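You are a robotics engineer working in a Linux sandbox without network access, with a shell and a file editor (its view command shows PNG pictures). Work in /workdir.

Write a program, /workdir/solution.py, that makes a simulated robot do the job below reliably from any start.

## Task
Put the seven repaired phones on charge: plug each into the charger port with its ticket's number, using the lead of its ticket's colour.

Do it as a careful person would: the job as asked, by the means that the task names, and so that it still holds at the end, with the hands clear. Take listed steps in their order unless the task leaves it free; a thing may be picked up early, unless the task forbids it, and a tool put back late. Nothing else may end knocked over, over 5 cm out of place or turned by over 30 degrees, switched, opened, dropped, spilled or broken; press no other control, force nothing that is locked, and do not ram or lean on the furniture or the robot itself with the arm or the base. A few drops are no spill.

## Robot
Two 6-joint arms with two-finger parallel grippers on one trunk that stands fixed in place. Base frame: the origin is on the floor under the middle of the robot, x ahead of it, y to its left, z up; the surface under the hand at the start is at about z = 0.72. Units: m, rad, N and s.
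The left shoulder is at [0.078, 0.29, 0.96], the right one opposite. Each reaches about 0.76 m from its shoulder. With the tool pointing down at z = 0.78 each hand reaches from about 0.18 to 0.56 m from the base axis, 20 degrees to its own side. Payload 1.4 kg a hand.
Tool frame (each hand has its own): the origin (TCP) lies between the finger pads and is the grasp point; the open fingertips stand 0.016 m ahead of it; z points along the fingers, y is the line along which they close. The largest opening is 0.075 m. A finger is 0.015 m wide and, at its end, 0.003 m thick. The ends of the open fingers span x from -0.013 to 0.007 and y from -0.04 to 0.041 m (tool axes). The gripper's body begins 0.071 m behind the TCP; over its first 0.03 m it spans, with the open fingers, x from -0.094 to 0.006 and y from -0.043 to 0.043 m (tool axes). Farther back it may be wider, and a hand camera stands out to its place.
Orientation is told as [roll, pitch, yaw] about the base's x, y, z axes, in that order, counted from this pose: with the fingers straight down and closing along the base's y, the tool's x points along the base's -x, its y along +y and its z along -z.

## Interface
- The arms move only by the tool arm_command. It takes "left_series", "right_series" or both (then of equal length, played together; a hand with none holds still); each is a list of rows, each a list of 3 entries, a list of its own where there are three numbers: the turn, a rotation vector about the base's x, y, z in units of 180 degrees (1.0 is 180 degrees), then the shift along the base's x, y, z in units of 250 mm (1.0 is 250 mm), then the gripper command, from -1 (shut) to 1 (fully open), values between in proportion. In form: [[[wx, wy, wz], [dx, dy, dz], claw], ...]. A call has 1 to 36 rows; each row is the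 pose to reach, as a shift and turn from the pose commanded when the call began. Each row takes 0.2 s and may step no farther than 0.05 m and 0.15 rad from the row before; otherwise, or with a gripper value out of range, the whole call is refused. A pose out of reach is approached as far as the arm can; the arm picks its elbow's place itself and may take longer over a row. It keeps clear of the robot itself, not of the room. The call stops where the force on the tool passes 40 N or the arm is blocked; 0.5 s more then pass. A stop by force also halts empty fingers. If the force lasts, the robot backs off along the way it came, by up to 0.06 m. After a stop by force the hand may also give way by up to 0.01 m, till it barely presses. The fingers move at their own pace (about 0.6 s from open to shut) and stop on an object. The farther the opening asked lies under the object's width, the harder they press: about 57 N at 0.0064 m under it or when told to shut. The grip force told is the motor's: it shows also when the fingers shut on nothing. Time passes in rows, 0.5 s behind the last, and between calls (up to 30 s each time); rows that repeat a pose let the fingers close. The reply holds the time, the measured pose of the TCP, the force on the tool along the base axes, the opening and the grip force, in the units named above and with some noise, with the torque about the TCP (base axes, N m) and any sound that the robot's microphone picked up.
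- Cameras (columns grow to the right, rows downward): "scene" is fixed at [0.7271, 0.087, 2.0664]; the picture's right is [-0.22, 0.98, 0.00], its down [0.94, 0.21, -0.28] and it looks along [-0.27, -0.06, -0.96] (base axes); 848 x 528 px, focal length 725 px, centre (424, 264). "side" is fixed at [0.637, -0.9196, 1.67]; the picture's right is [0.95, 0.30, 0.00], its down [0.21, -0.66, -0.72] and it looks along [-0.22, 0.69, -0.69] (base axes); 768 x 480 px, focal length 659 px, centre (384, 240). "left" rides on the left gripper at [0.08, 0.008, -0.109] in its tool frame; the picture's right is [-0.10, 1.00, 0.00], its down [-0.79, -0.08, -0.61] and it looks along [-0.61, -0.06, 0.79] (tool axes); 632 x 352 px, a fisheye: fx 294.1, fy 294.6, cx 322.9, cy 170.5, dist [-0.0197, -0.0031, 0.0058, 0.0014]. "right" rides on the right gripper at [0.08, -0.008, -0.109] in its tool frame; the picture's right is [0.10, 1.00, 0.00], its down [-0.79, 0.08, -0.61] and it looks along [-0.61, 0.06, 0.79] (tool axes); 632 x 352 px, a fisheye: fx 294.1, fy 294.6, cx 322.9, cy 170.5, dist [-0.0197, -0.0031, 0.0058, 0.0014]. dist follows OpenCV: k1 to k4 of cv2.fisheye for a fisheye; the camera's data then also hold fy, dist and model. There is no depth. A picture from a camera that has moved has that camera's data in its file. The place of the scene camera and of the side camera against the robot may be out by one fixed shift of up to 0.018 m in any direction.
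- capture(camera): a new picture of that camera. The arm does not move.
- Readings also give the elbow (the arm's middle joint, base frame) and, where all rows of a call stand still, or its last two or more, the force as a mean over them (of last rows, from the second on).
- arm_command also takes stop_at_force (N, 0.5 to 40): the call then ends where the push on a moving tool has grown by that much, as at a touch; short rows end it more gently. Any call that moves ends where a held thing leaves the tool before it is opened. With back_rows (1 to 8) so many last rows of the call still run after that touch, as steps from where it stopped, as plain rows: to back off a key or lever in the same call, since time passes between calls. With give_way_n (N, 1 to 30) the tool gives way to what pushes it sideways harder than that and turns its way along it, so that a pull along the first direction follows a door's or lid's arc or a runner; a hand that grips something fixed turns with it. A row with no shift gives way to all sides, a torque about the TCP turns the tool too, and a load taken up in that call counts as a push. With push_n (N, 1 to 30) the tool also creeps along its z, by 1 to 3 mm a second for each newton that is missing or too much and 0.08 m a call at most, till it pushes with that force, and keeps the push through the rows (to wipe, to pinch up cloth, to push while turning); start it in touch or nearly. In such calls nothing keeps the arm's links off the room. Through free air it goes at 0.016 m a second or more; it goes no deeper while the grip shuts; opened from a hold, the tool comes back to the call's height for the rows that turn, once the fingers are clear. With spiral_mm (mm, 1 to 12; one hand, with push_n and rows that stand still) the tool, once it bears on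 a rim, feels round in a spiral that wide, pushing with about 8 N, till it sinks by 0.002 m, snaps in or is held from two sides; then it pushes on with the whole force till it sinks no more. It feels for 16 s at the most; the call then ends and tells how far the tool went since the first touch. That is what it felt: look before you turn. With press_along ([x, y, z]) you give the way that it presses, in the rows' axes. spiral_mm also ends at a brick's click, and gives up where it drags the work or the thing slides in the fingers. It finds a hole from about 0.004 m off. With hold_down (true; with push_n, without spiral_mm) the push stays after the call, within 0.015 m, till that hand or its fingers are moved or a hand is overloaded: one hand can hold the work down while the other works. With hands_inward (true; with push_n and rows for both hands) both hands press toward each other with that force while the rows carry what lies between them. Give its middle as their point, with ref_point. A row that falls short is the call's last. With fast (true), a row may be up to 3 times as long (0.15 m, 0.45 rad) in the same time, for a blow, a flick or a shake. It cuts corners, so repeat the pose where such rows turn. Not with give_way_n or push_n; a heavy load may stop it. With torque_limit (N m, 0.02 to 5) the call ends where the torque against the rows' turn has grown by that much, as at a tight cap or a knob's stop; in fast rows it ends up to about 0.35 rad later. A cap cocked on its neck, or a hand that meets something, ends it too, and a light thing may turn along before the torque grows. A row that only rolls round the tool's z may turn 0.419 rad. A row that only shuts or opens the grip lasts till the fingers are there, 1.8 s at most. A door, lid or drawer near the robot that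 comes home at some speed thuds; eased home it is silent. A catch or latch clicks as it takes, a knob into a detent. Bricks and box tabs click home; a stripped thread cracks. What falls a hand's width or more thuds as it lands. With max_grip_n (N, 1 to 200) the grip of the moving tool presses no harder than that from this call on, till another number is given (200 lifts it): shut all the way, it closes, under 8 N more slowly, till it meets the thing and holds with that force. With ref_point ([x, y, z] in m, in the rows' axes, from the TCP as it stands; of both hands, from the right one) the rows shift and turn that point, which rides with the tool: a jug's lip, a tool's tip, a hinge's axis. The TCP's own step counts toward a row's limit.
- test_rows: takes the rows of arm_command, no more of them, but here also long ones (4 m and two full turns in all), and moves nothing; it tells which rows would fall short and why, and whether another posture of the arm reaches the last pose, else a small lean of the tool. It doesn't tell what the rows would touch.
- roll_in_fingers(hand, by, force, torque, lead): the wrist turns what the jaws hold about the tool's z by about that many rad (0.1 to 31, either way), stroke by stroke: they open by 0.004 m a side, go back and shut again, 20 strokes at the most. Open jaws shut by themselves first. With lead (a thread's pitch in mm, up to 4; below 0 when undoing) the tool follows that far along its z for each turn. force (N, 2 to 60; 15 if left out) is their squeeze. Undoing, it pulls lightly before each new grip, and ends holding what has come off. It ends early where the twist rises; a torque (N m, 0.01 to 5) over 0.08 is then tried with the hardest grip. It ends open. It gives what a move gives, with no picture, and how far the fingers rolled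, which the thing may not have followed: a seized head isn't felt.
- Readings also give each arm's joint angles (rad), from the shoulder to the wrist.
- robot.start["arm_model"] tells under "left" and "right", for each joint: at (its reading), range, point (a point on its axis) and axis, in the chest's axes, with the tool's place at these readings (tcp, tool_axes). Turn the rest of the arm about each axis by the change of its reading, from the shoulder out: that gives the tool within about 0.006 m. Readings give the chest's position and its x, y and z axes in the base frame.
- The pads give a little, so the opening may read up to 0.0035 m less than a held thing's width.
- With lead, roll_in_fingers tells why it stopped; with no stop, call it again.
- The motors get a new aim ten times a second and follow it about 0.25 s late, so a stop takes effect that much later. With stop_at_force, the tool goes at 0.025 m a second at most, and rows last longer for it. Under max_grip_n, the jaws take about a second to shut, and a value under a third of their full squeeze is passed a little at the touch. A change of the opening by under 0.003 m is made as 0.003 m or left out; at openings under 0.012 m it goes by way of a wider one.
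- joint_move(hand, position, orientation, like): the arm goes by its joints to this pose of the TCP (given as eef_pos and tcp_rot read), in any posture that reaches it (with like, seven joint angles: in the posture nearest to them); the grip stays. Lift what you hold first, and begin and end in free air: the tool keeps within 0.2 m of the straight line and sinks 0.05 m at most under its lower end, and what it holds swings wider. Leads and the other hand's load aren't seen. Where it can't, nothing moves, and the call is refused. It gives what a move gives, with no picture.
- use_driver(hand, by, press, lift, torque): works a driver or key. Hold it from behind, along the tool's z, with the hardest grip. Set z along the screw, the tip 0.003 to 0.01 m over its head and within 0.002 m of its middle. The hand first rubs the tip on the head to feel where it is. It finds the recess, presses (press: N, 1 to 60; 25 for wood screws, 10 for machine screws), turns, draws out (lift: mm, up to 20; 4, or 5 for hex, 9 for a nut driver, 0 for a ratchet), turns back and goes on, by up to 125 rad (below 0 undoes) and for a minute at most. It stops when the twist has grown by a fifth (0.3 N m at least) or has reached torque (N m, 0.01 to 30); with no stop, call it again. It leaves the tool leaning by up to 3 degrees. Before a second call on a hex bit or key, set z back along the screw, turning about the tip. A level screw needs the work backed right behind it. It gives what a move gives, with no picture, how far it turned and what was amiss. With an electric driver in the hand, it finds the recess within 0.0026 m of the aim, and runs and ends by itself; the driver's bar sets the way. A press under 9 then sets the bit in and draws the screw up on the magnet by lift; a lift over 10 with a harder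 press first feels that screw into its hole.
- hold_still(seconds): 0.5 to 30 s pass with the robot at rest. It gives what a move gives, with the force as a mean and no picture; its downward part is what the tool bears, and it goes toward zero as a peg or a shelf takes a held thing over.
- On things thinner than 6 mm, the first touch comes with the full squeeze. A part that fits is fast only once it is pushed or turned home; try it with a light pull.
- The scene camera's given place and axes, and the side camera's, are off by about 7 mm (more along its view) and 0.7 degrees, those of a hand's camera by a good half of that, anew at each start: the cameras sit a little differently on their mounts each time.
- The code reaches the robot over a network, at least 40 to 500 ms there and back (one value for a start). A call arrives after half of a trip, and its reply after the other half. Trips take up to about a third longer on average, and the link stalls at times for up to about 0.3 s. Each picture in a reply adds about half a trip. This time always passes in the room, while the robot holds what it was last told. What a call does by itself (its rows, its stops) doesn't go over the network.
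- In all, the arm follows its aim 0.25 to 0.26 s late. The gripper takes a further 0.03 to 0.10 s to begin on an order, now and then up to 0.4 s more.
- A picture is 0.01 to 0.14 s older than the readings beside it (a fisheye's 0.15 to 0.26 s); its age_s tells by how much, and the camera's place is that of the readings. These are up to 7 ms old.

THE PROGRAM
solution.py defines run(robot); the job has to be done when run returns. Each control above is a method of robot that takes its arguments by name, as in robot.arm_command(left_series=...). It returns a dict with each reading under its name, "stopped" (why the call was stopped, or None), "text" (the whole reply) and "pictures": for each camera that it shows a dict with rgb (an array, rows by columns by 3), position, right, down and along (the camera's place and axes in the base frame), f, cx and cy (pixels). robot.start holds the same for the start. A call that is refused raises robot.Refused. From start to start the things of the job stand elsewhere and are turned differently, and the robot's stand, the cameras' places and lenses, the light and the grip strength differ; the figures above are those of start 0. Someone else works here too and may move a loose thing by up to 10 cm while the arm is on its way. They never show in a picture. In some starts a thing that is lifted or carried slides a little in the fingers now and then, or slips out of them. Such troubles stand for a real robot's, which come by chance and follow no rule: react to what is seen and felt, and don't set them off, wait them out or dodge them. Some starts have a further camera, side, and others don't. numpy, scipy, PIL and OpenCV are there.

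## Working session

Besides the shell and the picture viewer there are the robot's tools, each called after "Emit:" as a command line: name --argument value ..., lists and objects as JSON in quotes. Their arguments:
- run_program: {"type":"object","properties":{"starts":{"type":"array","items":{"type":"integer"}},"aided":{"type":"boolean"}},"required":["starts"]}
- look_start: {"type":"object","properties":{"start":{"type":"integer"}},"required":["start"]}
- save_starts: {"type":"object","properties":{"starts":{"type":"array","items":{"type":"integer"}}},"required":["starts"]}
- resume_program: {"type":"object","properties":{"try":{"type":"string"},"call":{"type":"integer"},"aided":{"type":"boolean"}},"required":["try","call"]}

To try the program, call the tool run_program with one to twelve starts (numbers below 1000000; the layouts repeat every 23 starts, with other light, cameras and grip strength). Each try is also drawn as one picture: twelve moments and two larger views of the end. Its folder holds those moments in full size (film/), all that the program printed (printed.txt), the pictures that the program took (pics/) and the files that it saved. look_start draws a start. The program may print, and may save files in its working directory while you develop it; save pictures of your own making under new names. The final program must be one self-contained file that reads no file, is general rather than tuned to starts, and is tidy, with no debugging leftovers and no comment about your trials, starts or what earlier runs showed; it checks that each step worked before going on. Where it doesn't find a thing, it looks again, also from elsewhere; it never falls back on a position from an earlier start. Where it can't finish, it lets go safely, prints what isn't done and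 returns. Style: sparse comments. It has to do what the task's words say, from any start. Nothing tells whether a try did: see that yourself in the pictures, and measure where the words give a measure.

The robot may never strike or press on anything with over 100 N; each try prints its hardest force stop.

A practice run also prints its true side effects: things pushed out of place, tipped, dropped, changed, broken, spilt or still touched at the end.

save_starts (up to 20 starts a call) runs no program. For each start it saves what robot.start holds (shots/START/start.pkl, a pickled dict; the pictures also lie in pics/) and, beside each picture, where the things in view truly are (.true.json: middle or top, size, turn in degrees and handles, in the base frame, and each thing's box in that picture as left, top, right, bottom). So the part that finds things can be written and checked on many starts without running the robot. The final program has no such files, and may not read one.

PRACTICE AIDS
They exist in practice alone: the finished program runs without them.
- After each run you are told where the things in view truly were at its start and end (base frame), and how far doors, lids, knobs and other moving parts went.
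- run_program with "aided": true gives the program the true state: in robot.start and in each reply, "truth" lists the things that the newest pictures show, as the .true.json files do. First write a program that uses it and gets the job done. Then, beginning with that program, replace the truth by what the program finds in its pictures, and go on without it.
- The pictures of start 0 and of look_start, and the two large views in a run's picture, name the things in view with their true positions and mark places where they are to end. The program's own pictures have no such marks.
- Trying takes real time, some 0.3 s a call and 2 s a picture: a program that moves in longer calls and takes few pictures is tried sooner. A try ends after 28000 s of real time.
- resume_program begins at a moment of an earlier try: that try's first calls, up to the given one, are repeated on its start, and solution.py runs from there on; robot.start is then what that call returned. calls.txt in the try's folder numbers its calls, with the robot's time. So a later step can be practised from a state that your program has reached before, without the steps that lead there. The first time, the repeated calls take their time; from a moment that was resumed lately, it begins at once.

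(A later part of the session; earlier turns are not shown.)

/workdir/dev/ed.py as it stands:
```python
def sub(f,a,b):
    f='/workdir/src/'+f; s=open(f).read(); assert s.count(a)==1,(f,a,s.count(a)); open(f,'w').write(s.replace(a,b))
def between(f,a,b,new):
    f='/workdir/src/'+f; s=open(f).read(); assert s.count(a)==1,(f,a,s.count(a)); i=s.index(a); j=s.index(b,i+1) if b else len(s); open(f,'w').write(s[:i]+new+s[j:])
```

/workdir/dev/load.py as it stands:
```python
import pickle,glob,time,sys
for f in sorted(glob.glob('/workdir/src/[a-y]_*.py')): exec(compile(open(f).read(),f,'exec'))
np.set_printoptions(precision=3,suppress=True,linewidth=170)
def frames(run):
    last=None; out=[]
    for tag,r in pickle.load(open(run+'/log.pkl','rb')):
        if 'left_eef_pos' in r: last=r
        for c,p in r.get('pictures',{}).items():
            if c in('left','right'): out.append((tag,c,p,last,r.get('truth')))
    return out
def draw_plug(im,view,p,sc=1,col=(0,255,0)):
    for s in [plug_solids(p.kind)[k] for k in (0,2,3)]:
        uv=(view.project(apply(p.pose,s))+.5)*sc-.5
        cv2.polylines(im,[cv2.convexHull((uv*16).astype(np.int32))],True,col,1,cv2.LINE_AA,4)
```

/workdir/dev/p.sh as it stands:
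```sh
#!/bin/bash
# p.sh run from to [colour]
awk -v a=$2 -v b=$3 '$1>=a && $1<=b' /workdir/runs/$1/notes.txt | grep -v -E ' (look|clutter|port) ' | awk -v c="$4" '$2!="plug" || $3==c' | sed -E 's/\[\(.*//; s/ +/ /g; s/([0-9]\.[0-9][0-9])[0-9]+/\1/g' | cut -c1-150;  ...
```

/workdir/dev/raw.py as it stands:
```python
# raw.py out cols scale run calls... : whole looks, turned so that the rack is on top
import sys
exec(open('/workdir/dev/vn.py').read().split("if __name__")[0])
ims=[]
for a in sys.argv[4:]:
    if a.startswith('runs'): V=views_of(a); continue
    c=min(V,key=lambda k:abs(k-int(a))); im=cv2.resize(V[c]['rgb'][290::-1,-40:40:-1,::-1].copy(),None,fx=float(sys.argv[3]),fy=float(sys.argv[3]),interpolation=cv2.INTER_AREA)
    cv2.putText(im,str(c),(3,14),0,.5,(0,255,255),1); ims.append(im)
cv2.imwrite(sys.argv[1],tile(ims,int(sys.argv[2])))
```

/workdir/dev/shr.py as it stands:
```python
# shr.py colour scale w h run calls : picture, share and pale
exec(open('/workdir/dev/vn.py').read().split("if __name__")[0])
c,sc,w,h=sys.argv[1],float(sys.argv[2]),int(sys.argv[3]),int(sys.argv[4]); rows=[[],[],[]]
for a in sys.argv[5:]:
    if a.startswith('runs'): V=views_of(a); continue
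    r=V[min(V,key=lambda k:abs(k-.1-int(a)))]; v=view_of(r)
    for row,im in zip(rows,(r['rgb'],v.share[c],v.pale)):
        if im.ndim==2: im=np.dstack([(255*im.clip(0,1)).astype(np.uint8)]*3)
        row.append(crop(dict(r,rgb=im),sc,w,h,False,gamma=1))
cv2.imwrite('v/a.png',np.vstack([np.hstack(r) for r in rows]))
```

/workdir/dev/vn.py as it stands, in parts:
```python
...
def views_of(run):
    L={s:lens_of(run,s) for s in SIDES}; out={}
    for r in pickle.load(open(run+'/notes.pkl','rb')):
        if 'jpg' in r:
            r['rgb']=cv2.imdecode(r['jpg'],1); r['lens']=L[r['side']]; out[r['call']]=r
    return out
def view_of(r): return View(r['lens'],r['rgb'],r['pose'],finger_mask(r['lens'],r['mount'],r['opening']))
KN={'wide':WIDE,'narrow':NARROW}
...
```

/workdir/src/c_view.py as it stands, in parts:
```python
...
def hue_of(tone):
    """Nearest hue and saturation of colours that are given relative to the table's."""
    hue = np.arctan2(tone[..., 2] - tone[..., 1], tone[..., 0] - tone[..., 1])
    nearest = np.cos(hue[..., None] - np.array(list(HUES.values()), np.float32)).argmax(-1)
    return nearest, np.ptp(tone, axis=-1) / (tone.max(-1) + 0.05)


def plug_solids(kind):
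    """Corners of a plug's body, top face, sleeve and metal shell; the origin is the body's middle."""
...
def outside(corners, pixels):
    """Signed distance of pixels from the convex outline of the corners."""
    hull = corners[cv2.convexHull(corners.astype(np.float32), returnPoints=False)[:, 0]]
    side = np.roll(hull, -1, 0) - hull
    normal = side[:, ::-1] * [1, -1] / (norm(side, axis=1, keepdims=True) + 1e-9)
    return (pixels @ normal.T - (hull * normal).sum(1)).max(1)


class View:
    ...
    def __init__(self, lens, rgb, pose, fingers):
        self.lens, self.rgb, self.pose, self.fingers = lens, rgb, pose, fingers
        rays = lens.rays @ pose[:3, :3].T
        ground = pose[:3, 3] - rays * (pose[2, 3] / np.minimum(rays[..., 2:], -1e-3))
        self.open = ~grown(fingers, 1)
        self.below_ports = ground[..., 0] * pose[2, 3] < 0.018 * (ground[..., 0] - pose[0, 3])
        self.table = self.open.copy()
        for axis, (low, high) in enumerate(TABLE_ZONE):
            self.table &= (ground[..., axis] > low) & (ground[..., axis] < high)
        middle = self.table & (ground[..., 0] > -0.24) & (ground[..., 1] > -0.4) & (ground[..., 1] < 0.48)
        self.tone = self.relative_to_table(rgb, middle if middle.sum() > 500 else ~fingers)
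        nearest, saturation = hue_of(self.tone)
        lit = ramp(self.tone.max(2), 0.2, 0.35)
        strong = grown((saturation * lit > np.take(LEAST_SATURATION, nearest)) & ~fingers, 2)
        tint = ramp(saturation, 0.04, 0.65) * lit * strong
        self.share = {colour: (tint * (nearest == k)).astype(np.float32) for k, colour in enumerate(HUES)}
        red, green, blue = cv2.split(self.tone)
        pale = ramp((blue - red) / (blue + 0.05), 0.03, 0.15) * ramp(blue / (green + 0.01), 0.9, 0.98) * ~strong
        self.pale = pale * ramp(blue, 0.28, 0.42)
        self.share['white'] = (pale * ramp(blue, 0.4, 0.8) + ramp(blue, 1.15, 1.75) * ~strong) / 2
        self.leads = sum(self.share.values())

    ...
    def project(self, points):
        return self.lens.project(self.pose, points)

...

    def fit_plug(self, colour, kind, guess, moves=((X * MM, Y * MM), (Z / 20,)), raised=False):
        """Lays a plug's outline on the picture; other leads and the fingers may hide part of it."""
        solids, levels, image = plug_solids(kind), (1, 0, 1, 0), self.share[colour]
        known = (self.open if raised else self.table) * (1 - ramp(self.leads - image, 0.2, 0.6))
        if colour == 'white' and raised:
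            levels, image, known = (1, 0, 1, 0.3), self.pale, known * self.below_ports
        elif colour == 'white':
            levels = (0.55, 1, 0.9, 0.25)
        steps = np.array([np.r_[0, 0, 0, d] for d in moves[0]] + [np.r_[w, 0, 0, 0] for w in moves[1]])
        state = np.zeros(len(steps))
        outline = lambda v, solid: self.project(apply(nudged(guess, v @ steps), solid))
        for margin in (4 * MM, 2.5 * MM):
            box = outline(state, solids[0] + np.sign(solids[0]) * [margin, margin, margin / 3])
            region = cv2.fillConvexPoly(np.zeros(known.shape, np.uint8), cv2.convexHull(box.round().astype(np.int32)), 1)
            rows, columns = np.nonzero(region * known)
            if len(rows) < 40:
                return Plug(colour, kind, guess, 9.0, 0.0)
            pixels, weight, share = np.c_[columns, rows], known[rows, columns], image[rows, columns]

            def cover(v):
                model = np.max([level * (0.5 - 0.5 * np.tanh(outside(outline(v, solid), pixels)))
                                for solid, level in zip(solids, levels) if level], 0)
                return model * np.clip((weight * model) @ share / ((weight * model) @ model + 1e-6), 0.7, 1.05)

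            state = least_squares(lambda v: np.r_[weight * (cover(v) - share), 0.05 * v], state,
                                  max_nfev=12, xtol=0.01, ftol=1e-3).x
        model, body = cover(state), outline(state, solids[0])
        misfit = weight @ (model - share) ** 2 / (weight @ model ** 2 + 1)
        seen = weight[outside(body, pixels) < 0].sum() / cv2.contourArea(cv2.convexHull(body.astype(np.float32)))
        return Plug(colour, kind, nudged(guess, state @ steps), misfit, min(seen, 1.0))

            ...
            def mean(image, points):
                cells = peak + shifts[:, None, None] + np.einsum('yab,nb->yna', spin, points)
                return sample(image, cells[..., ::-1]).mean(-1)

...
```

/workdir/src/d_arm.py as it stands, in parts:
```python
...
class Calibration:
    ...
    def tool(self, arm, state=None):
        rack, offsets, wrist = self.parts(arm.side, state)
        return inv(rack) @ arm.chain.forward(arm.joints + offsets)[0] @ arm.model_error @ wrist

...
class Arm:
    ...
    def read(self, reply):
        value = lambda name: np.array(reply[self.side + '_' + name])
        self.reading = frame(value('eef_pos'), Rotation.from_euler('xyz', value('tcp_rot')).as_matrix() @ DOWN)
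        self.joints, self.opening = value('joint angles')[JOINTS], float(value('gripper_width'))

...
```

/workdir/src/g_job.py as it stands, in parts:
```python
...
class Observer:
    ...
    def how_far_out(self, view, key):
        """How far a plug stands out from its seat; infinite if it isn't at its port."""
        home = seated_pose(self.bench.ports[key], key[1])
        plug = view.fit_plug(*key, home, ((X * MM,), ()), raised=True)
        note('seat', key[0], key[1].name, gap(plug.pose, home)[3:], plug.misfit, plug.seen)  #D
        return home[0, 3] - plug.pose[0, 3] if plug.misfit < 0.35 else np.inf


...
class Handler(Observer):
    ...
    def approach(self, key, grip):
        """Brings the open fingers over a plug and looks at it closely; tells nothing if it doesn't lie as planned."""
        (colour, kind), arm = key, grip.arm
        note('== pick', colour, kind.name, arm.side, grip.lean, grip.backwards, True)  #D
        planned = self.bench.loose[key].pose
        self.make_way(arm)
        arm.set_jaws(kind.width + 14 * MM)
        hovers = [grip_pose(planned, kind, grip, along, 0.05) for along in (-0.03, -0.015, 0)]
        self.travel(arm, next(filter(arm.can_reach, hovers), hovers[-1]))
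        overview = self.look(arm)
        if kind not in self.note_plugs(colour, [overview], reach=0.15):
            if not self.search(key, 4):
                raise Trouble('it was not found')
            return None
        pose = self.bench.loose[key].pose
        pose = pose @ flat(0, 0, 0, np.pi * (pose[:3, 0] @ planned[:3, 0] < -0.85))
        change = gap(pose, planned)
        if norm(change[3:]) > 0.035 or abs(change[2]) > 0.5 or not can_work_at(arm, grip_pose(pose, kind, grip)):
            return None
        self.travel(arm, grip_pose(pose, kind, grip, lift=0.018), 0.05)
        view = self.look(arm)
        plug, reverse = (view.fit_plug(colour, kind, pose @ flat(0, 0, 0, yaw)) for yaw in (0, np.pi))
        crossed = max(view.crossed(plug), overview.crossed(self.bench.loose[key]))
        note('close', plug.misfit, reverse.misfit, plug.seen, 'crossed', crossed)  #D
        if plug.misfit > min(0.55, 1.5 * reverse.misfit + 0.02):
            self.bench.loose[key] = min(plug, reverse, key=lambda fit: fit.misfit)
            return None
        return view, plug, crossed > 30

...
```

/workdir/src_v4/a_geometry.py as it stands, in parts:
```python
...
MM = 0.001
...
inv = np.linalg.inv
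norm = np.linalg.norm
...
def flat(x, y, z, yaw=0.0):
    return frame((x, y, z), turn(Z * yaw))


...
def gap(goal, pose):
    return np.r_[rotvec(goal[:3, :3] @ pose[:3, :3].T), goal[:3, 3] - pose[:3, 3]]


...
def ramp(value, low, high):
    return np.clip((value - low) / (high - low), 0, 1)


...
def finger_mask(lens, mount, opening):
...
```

View /workdir/v/a.png

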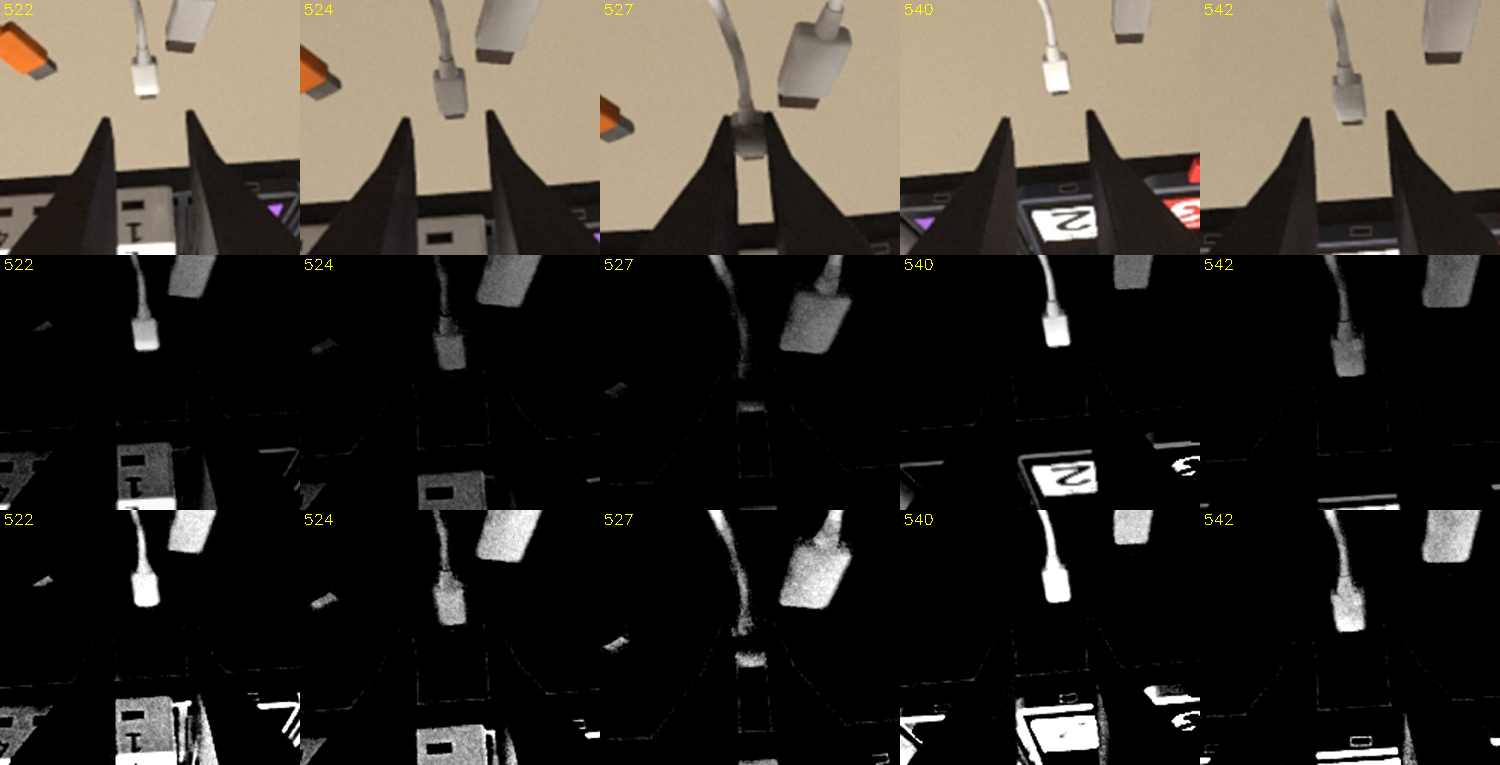

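```bash
cd /workdir; cp src/c_view.py /tmp/c_old.py; cat > /tmp/e3.py <<'EOF'
exec(open('/workdir/dev/ed.py').read())
sub('c_view.py','''        self.pale = pale * ramp(blue, 0.28, 0.42)
''','''        self.pale = np.maximum(pale * ramp(blue, 0.28, 0.42), ramp(0.85 - red, 0, 0.15) * self.table * ~strong)
        self.shade = ramp(0.5 - self.tone.max(2), 0, 0.15)
''')
between('c_view.py','    def fit_plug(','        steps = np.array','''    def fit_plug(self, colour, kind, guess, moves=((X * MM, Y * MM), (Z / 20,)), close=False):
        """Lays a plug's outline on the picture; other leads and the fingers may hide part of it.

        A plug close to the hand may be off the table, and in the hand's shadow."""
        solids, levels, image = plug_solids(kind), (1, 0, 1), self.share[colour]
        known = (self.open if close else self.table) * (1 - ramp(self.leads - image, 0.2, 0.6))
        if colour == 'white' and close:
            image, known = self.pale, known * self.below_ports
        elif colour == 'white':
            levels = (0.55, 1, 0.9)
        if close:
            known = known * np.maximum(image, 1 - 0.85 * self.shade)
''')
between('c_view.py','            def cover(v):','            state = least_squares','''            def cover(v):
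                inside = lambda solid: 0.5 - 0.5 * np.tanh(outside(outline(v, solid), pixels))
                gain = lambda part, rest: (weight * part) @ rest / ((weight * part) @ part + 1e-6)
                model = np.max([level * inside(solid) for solid, level in zip(solids, levels) if level], 0)
                shell = inside(solids[3]) * (1 - inside(solids[0])) if colour == 'white' else 0 * model
                model = model * np.clip(gain(model, share), 0.7, 1.05)
                return model + shell * (np.clip(gain(shell, share - model), 0, 1) if close else 0.25)

''')
s=open('/workdir/src/g_job.py').read().replace('raised=True','close=True'); open('/workdir/src/g_job.py','w').write(s)
sub('g_job.py','pose @ flat(0, 0, 0, yaw)) for yaw','pose @ flat(0, 0, 0, yaw), close=True) for yaw')
EOF
python3 /tmp/e3.py; cat > dev/cmpfit.py <<'EOF'
exec(open('/workdir/dev/vn.py').read().split("if __name__")[0])
import re
NewView=View; g=dict(globals()); exec(open('/tmp/c_old.py').read(),g); Old=g['View']
from collections import defaultdict
S=defaultdict(list)
for run in sys.argv[1:]:
    V=views_of(run); last={}; calls=sorted(V)
    for l in open(run+'/notes.txt'):
        w=l.split(); n=int(w[0])
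        if w[1]=='==' and w[2]=='pick': c,k=w[3],w[4]
        if w[1]=='plug': last[w[2],w[3]]=[float(x) for x in re.findall(r'-?\d+\.?\d*',l.split('[')[1])]
        if w[1] not in('close','held','hold') or (run[-2:]!='30' and c not in('white','green','blue')): continue
        r=V[n]; m=finger_mask(r['lens'],r['mount'],r['opening']); o=Old(r['lens'],r['rgb'],r['pose'],m); v=view_of(r); tool=r['pose']@inv(r['mount']); K=KN[k]
        if w[1]=='close':
            p=last[c,k]; gs=flat(p[0]*MM,p[1]*MM,K.height/2,np.radians(p[2])); a=o.fit_plug(c,K,gs); b=v.fit_plug(c,K,gs,close=True)
            ex=v.fit_plug(c,K,gs@flat(0,0,0,np.pi),close=True).misfit
        else:
            nx=[V[q] for q in calls if n<=q<n+8 and V[q]['held']]
            if not nx: continue
            gs=tool@nx[0]['held'][2]
            if w[1]=='held': mv=((gs[:3,0]*MM,),())
            else: ac=np.cross(gs[:3,3]-r['pose'][:3,3],gs[:3,1]); mv=((ac/norm(ac)*MM,),(gs[:3,1]/20,))
            a=o.fit_plug(c,K,gs,mv,raised=True); b=v.fit_plug(c,K,gs,mv,close=True); ex=np.degrees(gap(b.pose,gs)[:3]@gs[:3,1])
        d=inv(a.pose)@b.pose
        S[w[1],c,run[-2:]=='30'].append((a.misfit,b.misfit,d[0,3]*1e3,d[2 if w[1]=='hold' else 1,3]*1e3,ex,np.degrees(gap(a.pose,gs)[:3]@gs[:3,1]),run[-2:],n))
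for key in sorted(S):
    A=np.array([x[:6] for x in S[key]]); print(key,len(A),'old %.2f/%.2f new %.2f/%.2f dx %.1f+-%.1f d2 %.1f+-%.1f ex %.2f+-%.2f oldtilt %.1f+-%.1f'%(np.median(A[:,0]),A[:,0].max(),np.median(A[:,1]),A[:,1].max(),A[:,2].mean(),A[:,2].std(),A[:,3].mean(),A[:,3].std(),np.median(A[:,4]),A[:,4].std(),np.median(A[:,5]),A[:,5].std()),S[key][A[:,1].argmax()][6:])
EOF
python3 dev/cmpfit.py runs/023_* runs/024_*
```

```text
('close', 'blue', False) 44 old 0.02/0.34 new 0.02/0.34 dx 0.0+-0.1 d2 0.0+-0.0 ex 0.12+-0.05 oldtilt 0.0+-0.0 ('t6', 148)
('close', 'blue', True) 1 old 0.02/0.02 new 0.02/0.02 dx 0.1+-0.0 d2 0.0+-0.0 ex 0.12+-0.00 oldtilt 0.0+-0.0 ('30', 114)
('close', 'green', False) 16 old 0.04/0.07 new 0.04/0.06 dx 0.1+-0.1 d2 0.0+-0.0 ex 0.14+-0.03 oldtilt 0.0+-0.0 ('31', 48)
('close', 'green', True) 24 old 0.11/0.14 new 0.11/0.13 dx 0.0+-0.1 d2 0.0+-0.0 ex 0.22+-0.02 oldtilt 0.0+-0.0 ('30', 354)
('close', 'red', True) 1 old 0.02/0.02 new 0.02/0.02 dx -0.0+-0.0 d2 0.0+-0.0 ex 0.13+-0.00 oldtilt 0.0+-0.0 ('30', 29)
('close', 'white', False) 26 old 0.08/0.26 new 0.04/0.15 dx 2.0+-1.1 d2 0.1+-0.2 ex 0.07+-0.03 oldtilt 0.0+-0.0 ('t1', 269)
('close', 'white', True) 4 old 0.26/0.40 new 0.07/0.07 dx 0.9+-1.4 d2 0.2+-0.2 ex 0.09+-0.01 oldtilt 0.0+-0.0 ('30', 73)
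('close', 'yellow', True) 1 old 0.02/0.02 new 0.02/0.02 dx 0.0+-0.0 d2 0.0+-0.0 ex 0.15+-0.00 oldtilt 0.0+-0.0 ('30', 91)
('held', 'blue', False) 40 old 0.03/0.37 new 0.03/0.31 dx 0.2+-0.3 d2 0.0+-0.0 ex 0.00+-0.00 oldtilt 0.0+-0.0 ('t6', 151)
('held', 'blue', True) 1 old 0.39/0.39 new 0.13/0.13 dx 0.2+-0.0 d2 0.0+-0.0 ex 0.00+-0.00 oldtilt 0.0+-0.0 ('30', 117)
('held', 'green', False) 15 old 0.09/0.47 new 0.06/0.22 dx 0.6+-0.6 d2 -0.0+-0.0 ex 0.00+-0.00 oldtilt 0.0+-0.0 ('t1', 100)
('held', 'green', True) 24 old 0.42/0.57 new 0.30/0.38 dx 0.0+-0.1 d2 0.0+-0.0 ex 0.00+-0.00 oldtilt 0.0+-0.0 ('30', 204)
('held', 'red', True) 1 old 0.26/0.26 new 0.08/0.08 dx 0.0+-0.0 d2 0.0+-0.0 ex 0.00+-0.00 oldtilt 0.0+-0.0 ('30', 32)
('held', 'white', False) 25 old 0.07/0.42 new 0.02/0.05 dx 1.1+-0.6 d2 0.0+-0.0 ex 0.00+-0.00 oldtilt 0.0+-0.0 ('t2', 144)
('held', 'white', True) 3 old 0.47/0.60 new 0.02/0.03 dx 0.3+-0.3 d2 0.0+-0.0 ex 0.00+-0.00 oldtilt 0.0+-0.0 ('30', 545)
('held', 'yellow', True) 1 old 0.28/0.28 new 0.09/0.09 dx 0.0+-0.0 d2 -0.0+-0.0 ex 0.00+-0.00 oldtilt 0.0+-0.0 ('30', 94)
('hold', 'blue', False) 19 old 0.02/0.15 new 0.01/0.07 dx 0.0+-0.0 d2 0.0+-0.0 ex 2.80+-1.20 oldtilt 3.0+-1.2 ('32', 559)
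('hold', 'green', False) 13 old 0.08/0.31 new 0.04/0.11 dx 0.1+-0.2 d2 0.2+-0.8 ex 4.88+-1.06 oldtilt 4.3+-3.6 ('t0', 179)
('hold', 'red', True) 1 old 0.25/0.25 new 0.08/0.08 dx 0.0+-0.0 d2 0.0+-0.0 ex 2.28+-0.00 oldtilt 1.3+-0.0 ('30', 41)
('hold', 'white', False) 19 old 0.07/0.20 new 0.04/0.11 dx -0.1+-0.2 d2 -0.2+-0.3 ex 2.34+-2.81 oldtilt 1.6+-3.2 ('t3', 314)
('hold', 'yellow', True) 1 old 0.24/0.24 new 0.06/0.06 dx 0.1+-0.0 d2 0.1+-0.0 ex 3.30+-0.00 oldtilt 3.0+-0.0 ('30', 101)
```

```bash
cd /workdir; python3 dev/shr.py green 2 150 130 runs/024_start30 201 204 57 136 153; python3 - <<'EOF'
exec(open('/workdir/dev/vn.py').read().split("if __name__")[0])
V=views_of('runs/024_start30'); r=V[204]; v=view_of(r)
u=r['lens'].project(r['mount'],MM*np.array([-8,0,26.])).astype(int)
for y in range(u[1]-25,u[1]+25,3): print(y,r['rgb'][y,u[0]-1],v.tone[y,u[0]-1],hue_of(v.tone[y,u[0]-1]),v.share['green'][y,u[0]-1])
EOF
```

```text
115 [60 85 51] [0.366 0.579 0.422] (np.int64(0), np.float32(0.33815312)) 0.4887756
118 [44 72 39] [0.269 0.49  0.322] (np.int64(0), np.float32(0.41043082)) 0.6072636
121 [40 70 39] [0.244 0.477 0.322] (np.int64(0), np.float32(0.4415216)) 0.65823215
124 [29 64 32] [0.177 0.436 0.265] (np.int64(0), np.float32(0.53272736)) 0.80774975
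127 [25 66 32] [0.152 0.449 0.265] (np.int64(0), np.float32(0.5943361)) 0.9087476
130 [23 66 33] [0.14  0.449 0.273] (np.int64(0), np.float32(0.61876494)) 0.9487949
133 [21 63 31] [0.128 0.429 0.256] (np.int64(0), np.float32(0.6279802)) 0.9639019
136 [20 60 30] [0.122 0.408 0.248] (np.int64(0), np.float32(0.62470996)) 0.95854086
139 [16 49 21] [0.098 0.333 0.174] (np.int64(0), np.float32(0.6150696)) 0.83820075
142 [14 35 15] [0.085 0.238 0.124] (np.int64(0), np.float32(0.53014314)) 0.0
145 [12 27 10] [0.073 0.184 0.083] (np.int64(0), np.float32(0.472899)) 0.0
148 [16 29 13] [0.098 0.197 0.107] (np.int64(0), np.float32(0.4032634)) 0.0
151 [19 36 18] [0.116 0.245 0.149] (np.int64(0), np.float32(0.43759066)) 0.0
154 [23 32 14] [0.14  0.218 0.116] (np.int64(0), np.float32(0.38098827)) 0.0
157 [160 145 121] [0.976 0.986 1.   ] (np.int64(5), np.float32(0.023223983)) 0.0
160 [162 147 121] [0.988 1.    1.   ] (np.int64(0), np.float32(0.011613978)) 0.0
163 [162 146 120] [0.988 0.993 0.992] (np.int64(0), np.float32(0.005168908)) 0.0
```

View /workdir/v/a.png

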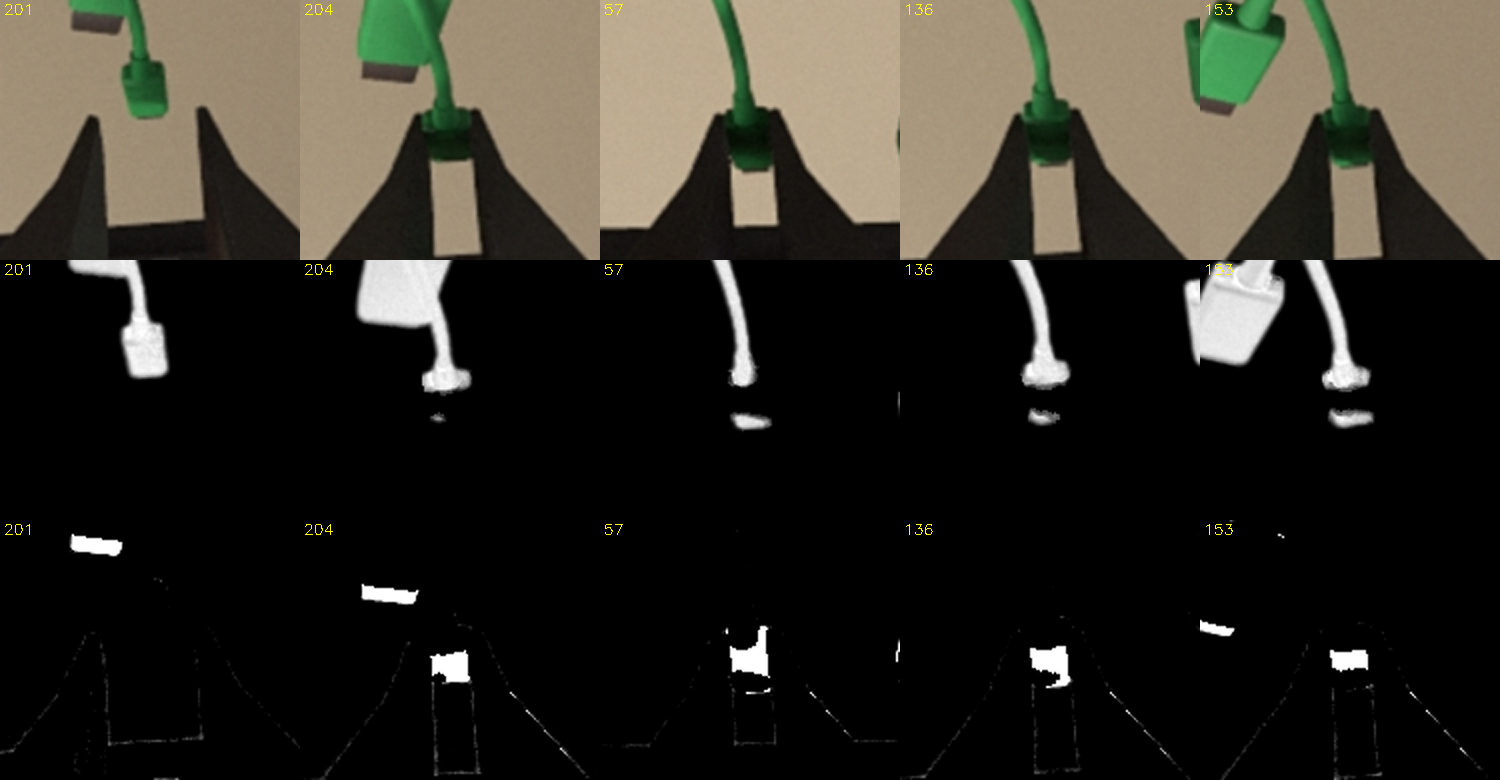

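```bash
cd /workdir; cat > /tmp/e4.py <<'EOF'
exec(open('/workdir/dev/ed.py').read())
sub('c_view.py','lit = ramp(self.tone.max(2), 0.2, 0.35)','lit = ramp(self.tone.max(2) * (1 + self.table), 0.2, 0.35)')
EOF
python3 /tmp/e4.py; python3 dev/cmpfit.py runs/024_* | grep -v white; dev/p.sh 024_start28 18 88 orange; dev/p.sh 024_start28 136 177 orange; python3 dev/raw.py v/a.png 4 0.7 runs/024_start28 20 31 38 40 44 50 138 140 144 150 161 176
```

```text
('close', 'blue', False) 17 old 0.02/0.14 new 0.02/0.14 dx 0.0+-0.1 d2 0.0+-0.0 ex 0.13+-0.03 oldtilt 0.0+-0.0 ('32', 413)
('close', 'blue', True) 1 old 0.02/0.02 new 0.02/0.02 dx 0.1+-0.0 d2 0.0+-0.0 ex 0.12+-0.00 oldtilt 0.0+-0.0 ('30', 114)
('close', 'green', False) 5 old 0.04/0.06 new 0.04/0.06 dx 0.1+-0.1 d2 0.0+-0.0 ex 0.14+-0.02 oldtilt 0.0+-0.0 ('31', 48)
('close', 'green', True) 24 old 0.11/0.14 new 0.11/0.13 dx 0.0+-0.1 d2 0.0+-0.0 ex 0.22+-0.02 oldtilt 0.0+-0.0 ('30', 354)
('close', 'red', True) 1 old 0.02/0.02 new 0.02/0.02 dx -0.0+-0.0 d2 0.0+-0.0 ex 0.13+-0.00 oldtilt 0.0+-0.0 ('30', 29)
('close', 'yellow', True) 1 old 0.02/0.02 new 0.02/0.02 dx 0.0+-0.0 d2 0.0+-0.0 ex 0.15+-0.00 oldtilt 0.0+-0.0 ('30', 91)
('held', 'blue', False) 13 old 0.04/0.17 new 0.02/0.12 dx 0.2+-0.2 d2 -0.0+-0.0 ex 0.00+-0.00 oldtilt 0.0+-0.0 ('32', 416)
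('held', 'blue', True) 1 old 0.39/0.39 new 0.07/0.07 dx 0.2+-0.0 d2 0.0+-0.0 ex 0.00+-0.00 oldtilt 0.0+-0.0 ('30', 117)
('held', 'green', False) 5 old 0.06/0.20 new 0.04/0.06 dx 0.3+-0.4 d2 -0.0+-0.0 ex 0.00+-0.00 oldtilt 0.0+-0.0 ('31', 51)
('held', 'green', True) 24 old 0.42/0.57 new 0.19/0.22 dx 0.0+-0.1 d2 0.0+-0.0 ex 0.00+-0.00 oldtilt 0.0+-0.0 ('30', 170)
('held', 'red', True) 1 old 0.26/0.26 new 0.02/0.02 dx 0.0+-0.0 d2 0.0+-0.0 ex 0.00+-0.00 oldtilt 0.0+-0.0 ('30', 32)
('held', 'yellow', True) 1 old 0.28/0.28 new 0.04/0.04 dx 0.0+-0.0 d2 0.0+-0.0 ex 0.00+-0.00 oldtilt 0.0+-0.0 ('30', 94)
('hold', 'blue', False) 8 old 0.02/0.15 new 0.01/0.07 dx 0.0+-0.0 d2 0.0+-0.0 ex 2.50+-1.15 oldtilt 2.5+-1.1 ('32', 559)
('hold', 'green', False) 5 old 0.08/0.19 new 0.03/0.06 dx 0.0+-0.0 d2 0.0+-0.0 ex 5.00+-0.81 oldtilt 4.3+-0.5 ('32', 511)
('hold', 'red', True) 1 old 0.25/0.25 new 0.01/0.01 dx -0.0+-0.0 d2 -0.0+-0.0 ex 2.87+-0.00 oldtilt 1.3+-0.0 ('30', 41)
('hold', 'yellow', True) 1 old 0.24/0.24 new 0.01/0.01 dx 0.1+-0.0 d2 0.1+-0.0 ex 3.63+-0.00 oldtilt 3.0+-0.0 ('30', 101)
18 mount right 0.95 [-4.87 0.2 4.07 -3.8 -2.28 4.35]
18 tickets 
18 plug orange narrow [-70.2 65. ]mm -32.32 0.00 0.99 7
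18 plug orange wide [-46.2 106.3]mm -31.31 0.00 1 7
18 #### turn orange -0.4 0 
18 == pick orange narrow left 25 False True
21 plug orange narrow [-70. 65.3]mm -31.48 0.01 0.99 2
21 plug orange wide [-45.9 106.3]mm -31.66 0.01 1 2
23 close 0.02 0.14 0.99 crossed 0
24 down [-1.11 -4.96 6.06 -0.69 0.11 -0.11]
25 width 11.2
26 held 0.04 3.73 [-0.1 0.1 0. ]mm 0.04 0.83 1
30 put [-85. 18.]mm 0
36 plug orange narrow [-78.4 18. ]mm 0.69 0.27 0.99 1
36 #### turn orange -0.4 0 
36 == pick orange narrow right 25 False True
39 plug orange wide [-85.1 24. ]mm -27.04 0.22 0.99 1
41 plug orange wide [-83.3 22.1]mm -25.22 0.25 1 1
44 plug orange wide [-83.3 20.4]mm -16.02 0.24 1 1
47 plug orange wide [-84.3 22.8]mm -19.88 0.19 0.99 2
47 plug orange narrow [-112. 19.9]mm 17.26 0.45 0.89 2
47 == pick orange narrow right 25 False True
49 plug orange wide [-88.1 25.9]mm -26.25 0.10 0.98 1
51 plug orange wide [-83.1 22.3]mm -25.05 0.23 0.99 1
54 plug orange wide [-83.3 20.4]mm -17.53 0.25 1 1
57 plug orange wide [-84.4 22.9]mm -21.12 0.19 1 1
60 plug orange narrow [-78.4 16.7]mm 2.06 0.22 1 1
60 == pick orange narrow right 25 False True
63 plug orange wide [-87.7 25.4]mm -31.15 0.12 0.99 1
65 plug orange wide [-83.3 22.2]mm -26.58 0.23 1 1
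68 plug orange wide [-83.5 20.5]mm -16.26 0.26 1 1
71 plug orange wide [-84.5 22.9]mm -21.1 0.19 1 1
74 plug orange narrow [-78.3 16.6]mm 2.11 0.26 1 1
74 == pick orange narrow right 25 False True
77 plug orange wide [-87.3 25.3]mm -30.85 0.13 0.99 1
79 plug orange wide [-83.2 22.2]mm -25.32 0.24 0.99 1
82 plug orange wide [-82.9 20.4]mm -18.56 0.26 0.99 1
85 plug orange wide [-84.6 23.1]mm -22.66 0.22 0.99 1
88 plug orange narrow [-78.2 16.6]mm 2.51 0.24 1 1
88 !! TROUBLE orange - it could not be made out
88 #### turn purple -0.4 0 
88 == pick purple narrow right 25 False True

136 #### turn orange -0.27 1 
136 == pick orange wide right 25 False True
138 plug orange narrow [-74.7 15.5]mm 1.18 0.21 0.99 1
141 plug orange wide [-83. 21.5]mm -22.66 0.23 0.99 1
141 == pick orange wide right 25 False True
144 plug orange narrow [-74.5 15.7]mm 0.43 0.21 1 1
147 plug orange wide [-82.9 21.5]mm -23.56 0.23 0.99 1
147 == pick orange wide right 25 False True
150 plug orange narrow [-74.4 15.3]mm 1.37 0.18 0.98 1
153 plug orange wide [-82.9 21.4]mm -24.18 0.23 1 1
153 == pick orange wide right 25 False True
156 plug orange narrow [-74.3 15.2]mm 1.15 0.19 0.98 1
159 plug orange wide [-83. 21.6]mm -23.41 0.22 0.99 1
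159 !! TROUBLE orange - it could not be made out
159 #### turn orange -0.27 2 
162 == cable orange narrow right 12 False [-116.3 18.2]mm 0.04 14
165 down [ 5.13 -1.4 -3.6 -1.11 1.38 1.73]
166 width 2.6
171 put [-125. -292.]mm 0
177 #### turn blue 0.04 0 
177 == pick blue narrow left 25 False True
```

View /workdir/v/a.png

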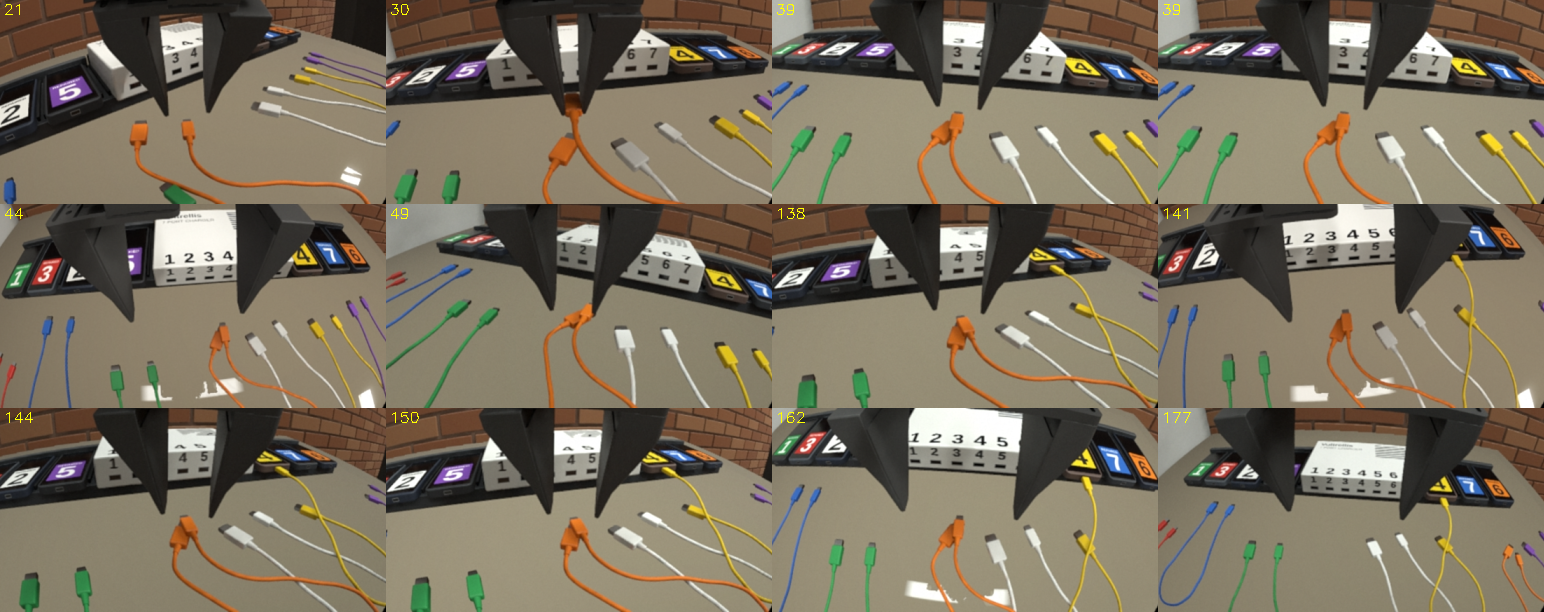

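```bash
cd /workdir; dev/p.sh 024_start28 455 466 white;  dev/p.sh 024_start28 493 560 red | grep -vE 'down|width|turn'; python3 dev/raw.py v/a.png 4 0.7 runs/024_start28 208 212 460 495 497 506 511 517 525 531 545 553
```

```text
457 #### turn white None 0 {}
457 == pick white wide left 25 False True
460 plug white wide [-112.8 275.1]mm -4.81 0.03 0.99 1
462 close 0.11 0.16 0.99 crossed 0
463 STOP left stopped in row 6 (left hand): the force on the tool passed its limit at 40 N (the readings are from after the stop); the commanded pose 
463 down [ 1.15 -1.54 5.72 0.2 -1.02 0.44]
464 width 15.1
465 held 0.45 1.96 [ 1.4 -0.1 0. ]mm 0.26 0.87 1.38

493 == pick red wide left 25 False True
496 plug red wide [-106.2 374. ]mm -3.3 0.08 0.82 1
498 close 0.06 0.09 0.79 crossed 37.01
498 !! TROUBLE red - a lead lies in the way
500 == pick red wide left 25 False True
502 plug red wide [-106.2 373.8]mm -3.17 0.07 0.83 1
504 close 0.07 0.09 0.80 crossed 38.5
507 held 0.33 5.91 [-1. 0.1 0. ]mm 0.21 0.75 0.86
510 put [-85. 364.3]mm 0
514 == pick red wide left 25 False True
516 plug red wide [-81.6 365.6]mm 1.52 0.01 0.94 1
518 close 0.02 0.07 0.98 crossed 62.96
521 held 3.39 5.36 [0.9 0. 0. ]mm 0.21 0.90 2.32
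524 put [-105. 374.3]mm 0
528 == pick red wide left 25 False True
530 plug red wide [-100.7 376.6]mm 4.86 0.01 1 1
532 close 0.01 0.09 1 crossed 125.1
535 held 0.17 3.24 [-1.2 -0.1 0. ]mm 0.02 0.87 3.50
538 put [-105. 374.3]mm 0
542 == pick red wide left 25 False True
544 plug red wide [-93.5 380. ]mm 6.67 0.03 1 1
546 close 0.04 0.08 1 crossed 46.35
549 held -0.06 2.58 [0.7 0.1 0. ]mm 0.07 0.89 3.63
552 hold 0.01 [-0.2 0. -0.4]mm 0.09 0.87 [ 0. -0. 0.]mm pitch -9.72 0.06
552 !! TROUBLE red - it slid in the fingers
555 put [-95. 374.3]mm 0
559 == pick red wide left 25 False True
```

View /workdir/v/a.png

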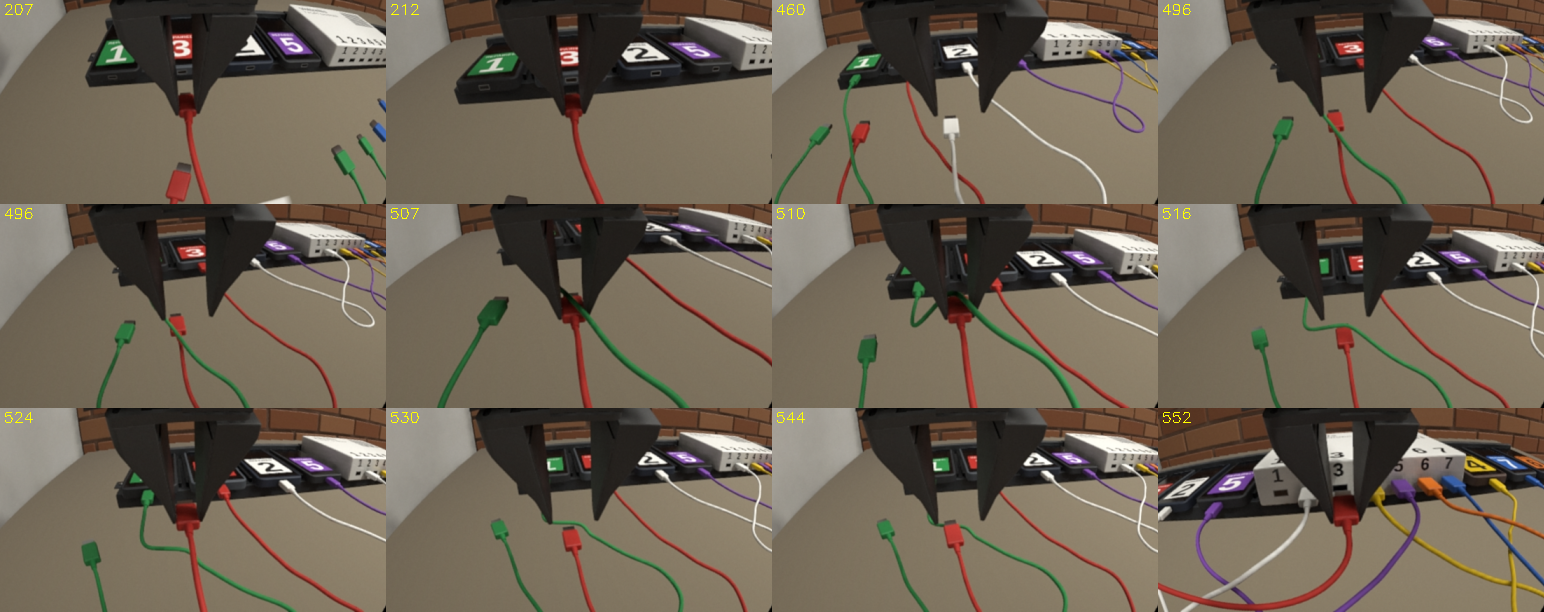

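```bash
cd /workdir; dev/p.sh 024_start32 345 426 blue | grep -vE 'down|turn|near|touch|hold'; dev/p.sh 024_start32 520 560 blue | grep -vE 'down|turn|seat [^b]';  python3 dev/raw.py v/a.png 4 0.7 runs/024_start32 221 348 352 355 358 368 374 381 396 398 403 409 412 526 533 541
```

```text
345 == pick blue wide right 25 False True
347 plug blue wide [ -75.2 -207.1]mm -47.21 0.01 0.99 1
347 == pick blue wide right 25 False True
349 plug blue wide [ -74.2 -207.1]mm -46.66 0.08 1 2
351 close 0.07 0.12 0.99 crossed 59.71
354 width 15.3
355 held -0.23 3.55 [-1. 1. 0.]mm 0.04 0.87 1.99
358 put [ -85. -194.6]mm 0
362 == pick blue wide right 25 False True
364 plug blue wide [ -65.4 -217.6]mm -31.43 0.04 1 1
364 == pick blue wide right 25 False True
366 plug blue wide [ -64.7 -217.6]mm -32.36 0.06 1 1
368 close 0.09 0.10 0.99 crossed 94.73
370 width 15.6
371 held 1.44 6.29 [-2.7 1.7 0. ]mm 0.13 0.89 2.27
374 put [ -85. -194.6]mm 0
378 == pick blue wide right 25 False True
380 plug blue wide [ -80.1 -192.8]mm -2.85 0.09 1 1
382 close 0.10 0.14 1 crossed 55.01
384 width 17
384 !! TROUBLE blue - the fingers did not close on it alone
386 == pick blue wide right 25 False True
388 plug blue wide [ -79.4 -192.7]mm -1.09 0.10 0.99 1
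390 close 0.11 0.13 0.99 crossed 51.9
392 width 16.7
392 !! TROUBLE blue - the fingers did not close on it alone
396 == cable blue wide right 12 False [ -66.4 -169.7]mm 0.02 38
400 width 2
401 heard: pop
403 put [ -85. -224.6]mm 0
407 == pick blue wide right 25 False True
409 plug blue wide [ -76.1 -244. ]mm -50.54 0.01 0.99 2
409 == pick blue wide right 25 False True
411 plug blue wide [ -76.2 -243.4]mm -51.55 0.06 0.99 1
413 close 0.13 0.16 1 crossed 0
415 width 15.3
416 held 0.20 3.81 [-1.7 2.1 0. ]mm 0.16 0.87 3.92
422 try [1.5 0. 0.3]mm [ 4.3 -0.4 1.3]mm [ 0. -1. -1.4]mm
423 heard: snap
423 push 15 [ 9.2 -0.5 1.4]mm
426 == pick white wide left 25 False True

521 seat blue narrow [-3.5 0. 0. ]mm 0.99 1
523 seat blue narrow [-0.1 0. 0. ]mm 0.99 1
525 seat blue narrow [0. 0. 0.]mm 0.99 0.96
527 seat blue narrow [-3. 0. 0.]mm 0.99 0.99
527 == unseated blue narrow inf
529 seat blue wide [0.8 0. 0. ]mm 0.02 1
538 == pick blue narrow right 25 False True
543 plug blue narrow [-45.2 -55.6]mm -10.11 0.18 0.99 2
543 == pick blue narrow right 25 False True
545 plug blue narrow [-45.7 -53. ]mm 7.76 0.03 0.99 2
547 close 0.05 0.17 0.86 crossed 79.03
547 !! TROUBLE blue - a lead lies in the way
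549 == pick blue narrow right 25 False True
551 plug blue narrow [-45.4 -52.8]mm 7.12 0.06 0.84 2
553 close 0.05 0.17 0.89 crossed 84.62
555 width 11.2
556 held -0.34 0.75 [0.1 0. 0. ]mm 0.09 0.79 3.99
559 hold 0.01 [0. 0. 0.]mm 0.17 0.41 [ 0.3 -0. 0.5]mm pitch 2.85 0.15
560 near [-4.8 1.3 -0.1]mm
```

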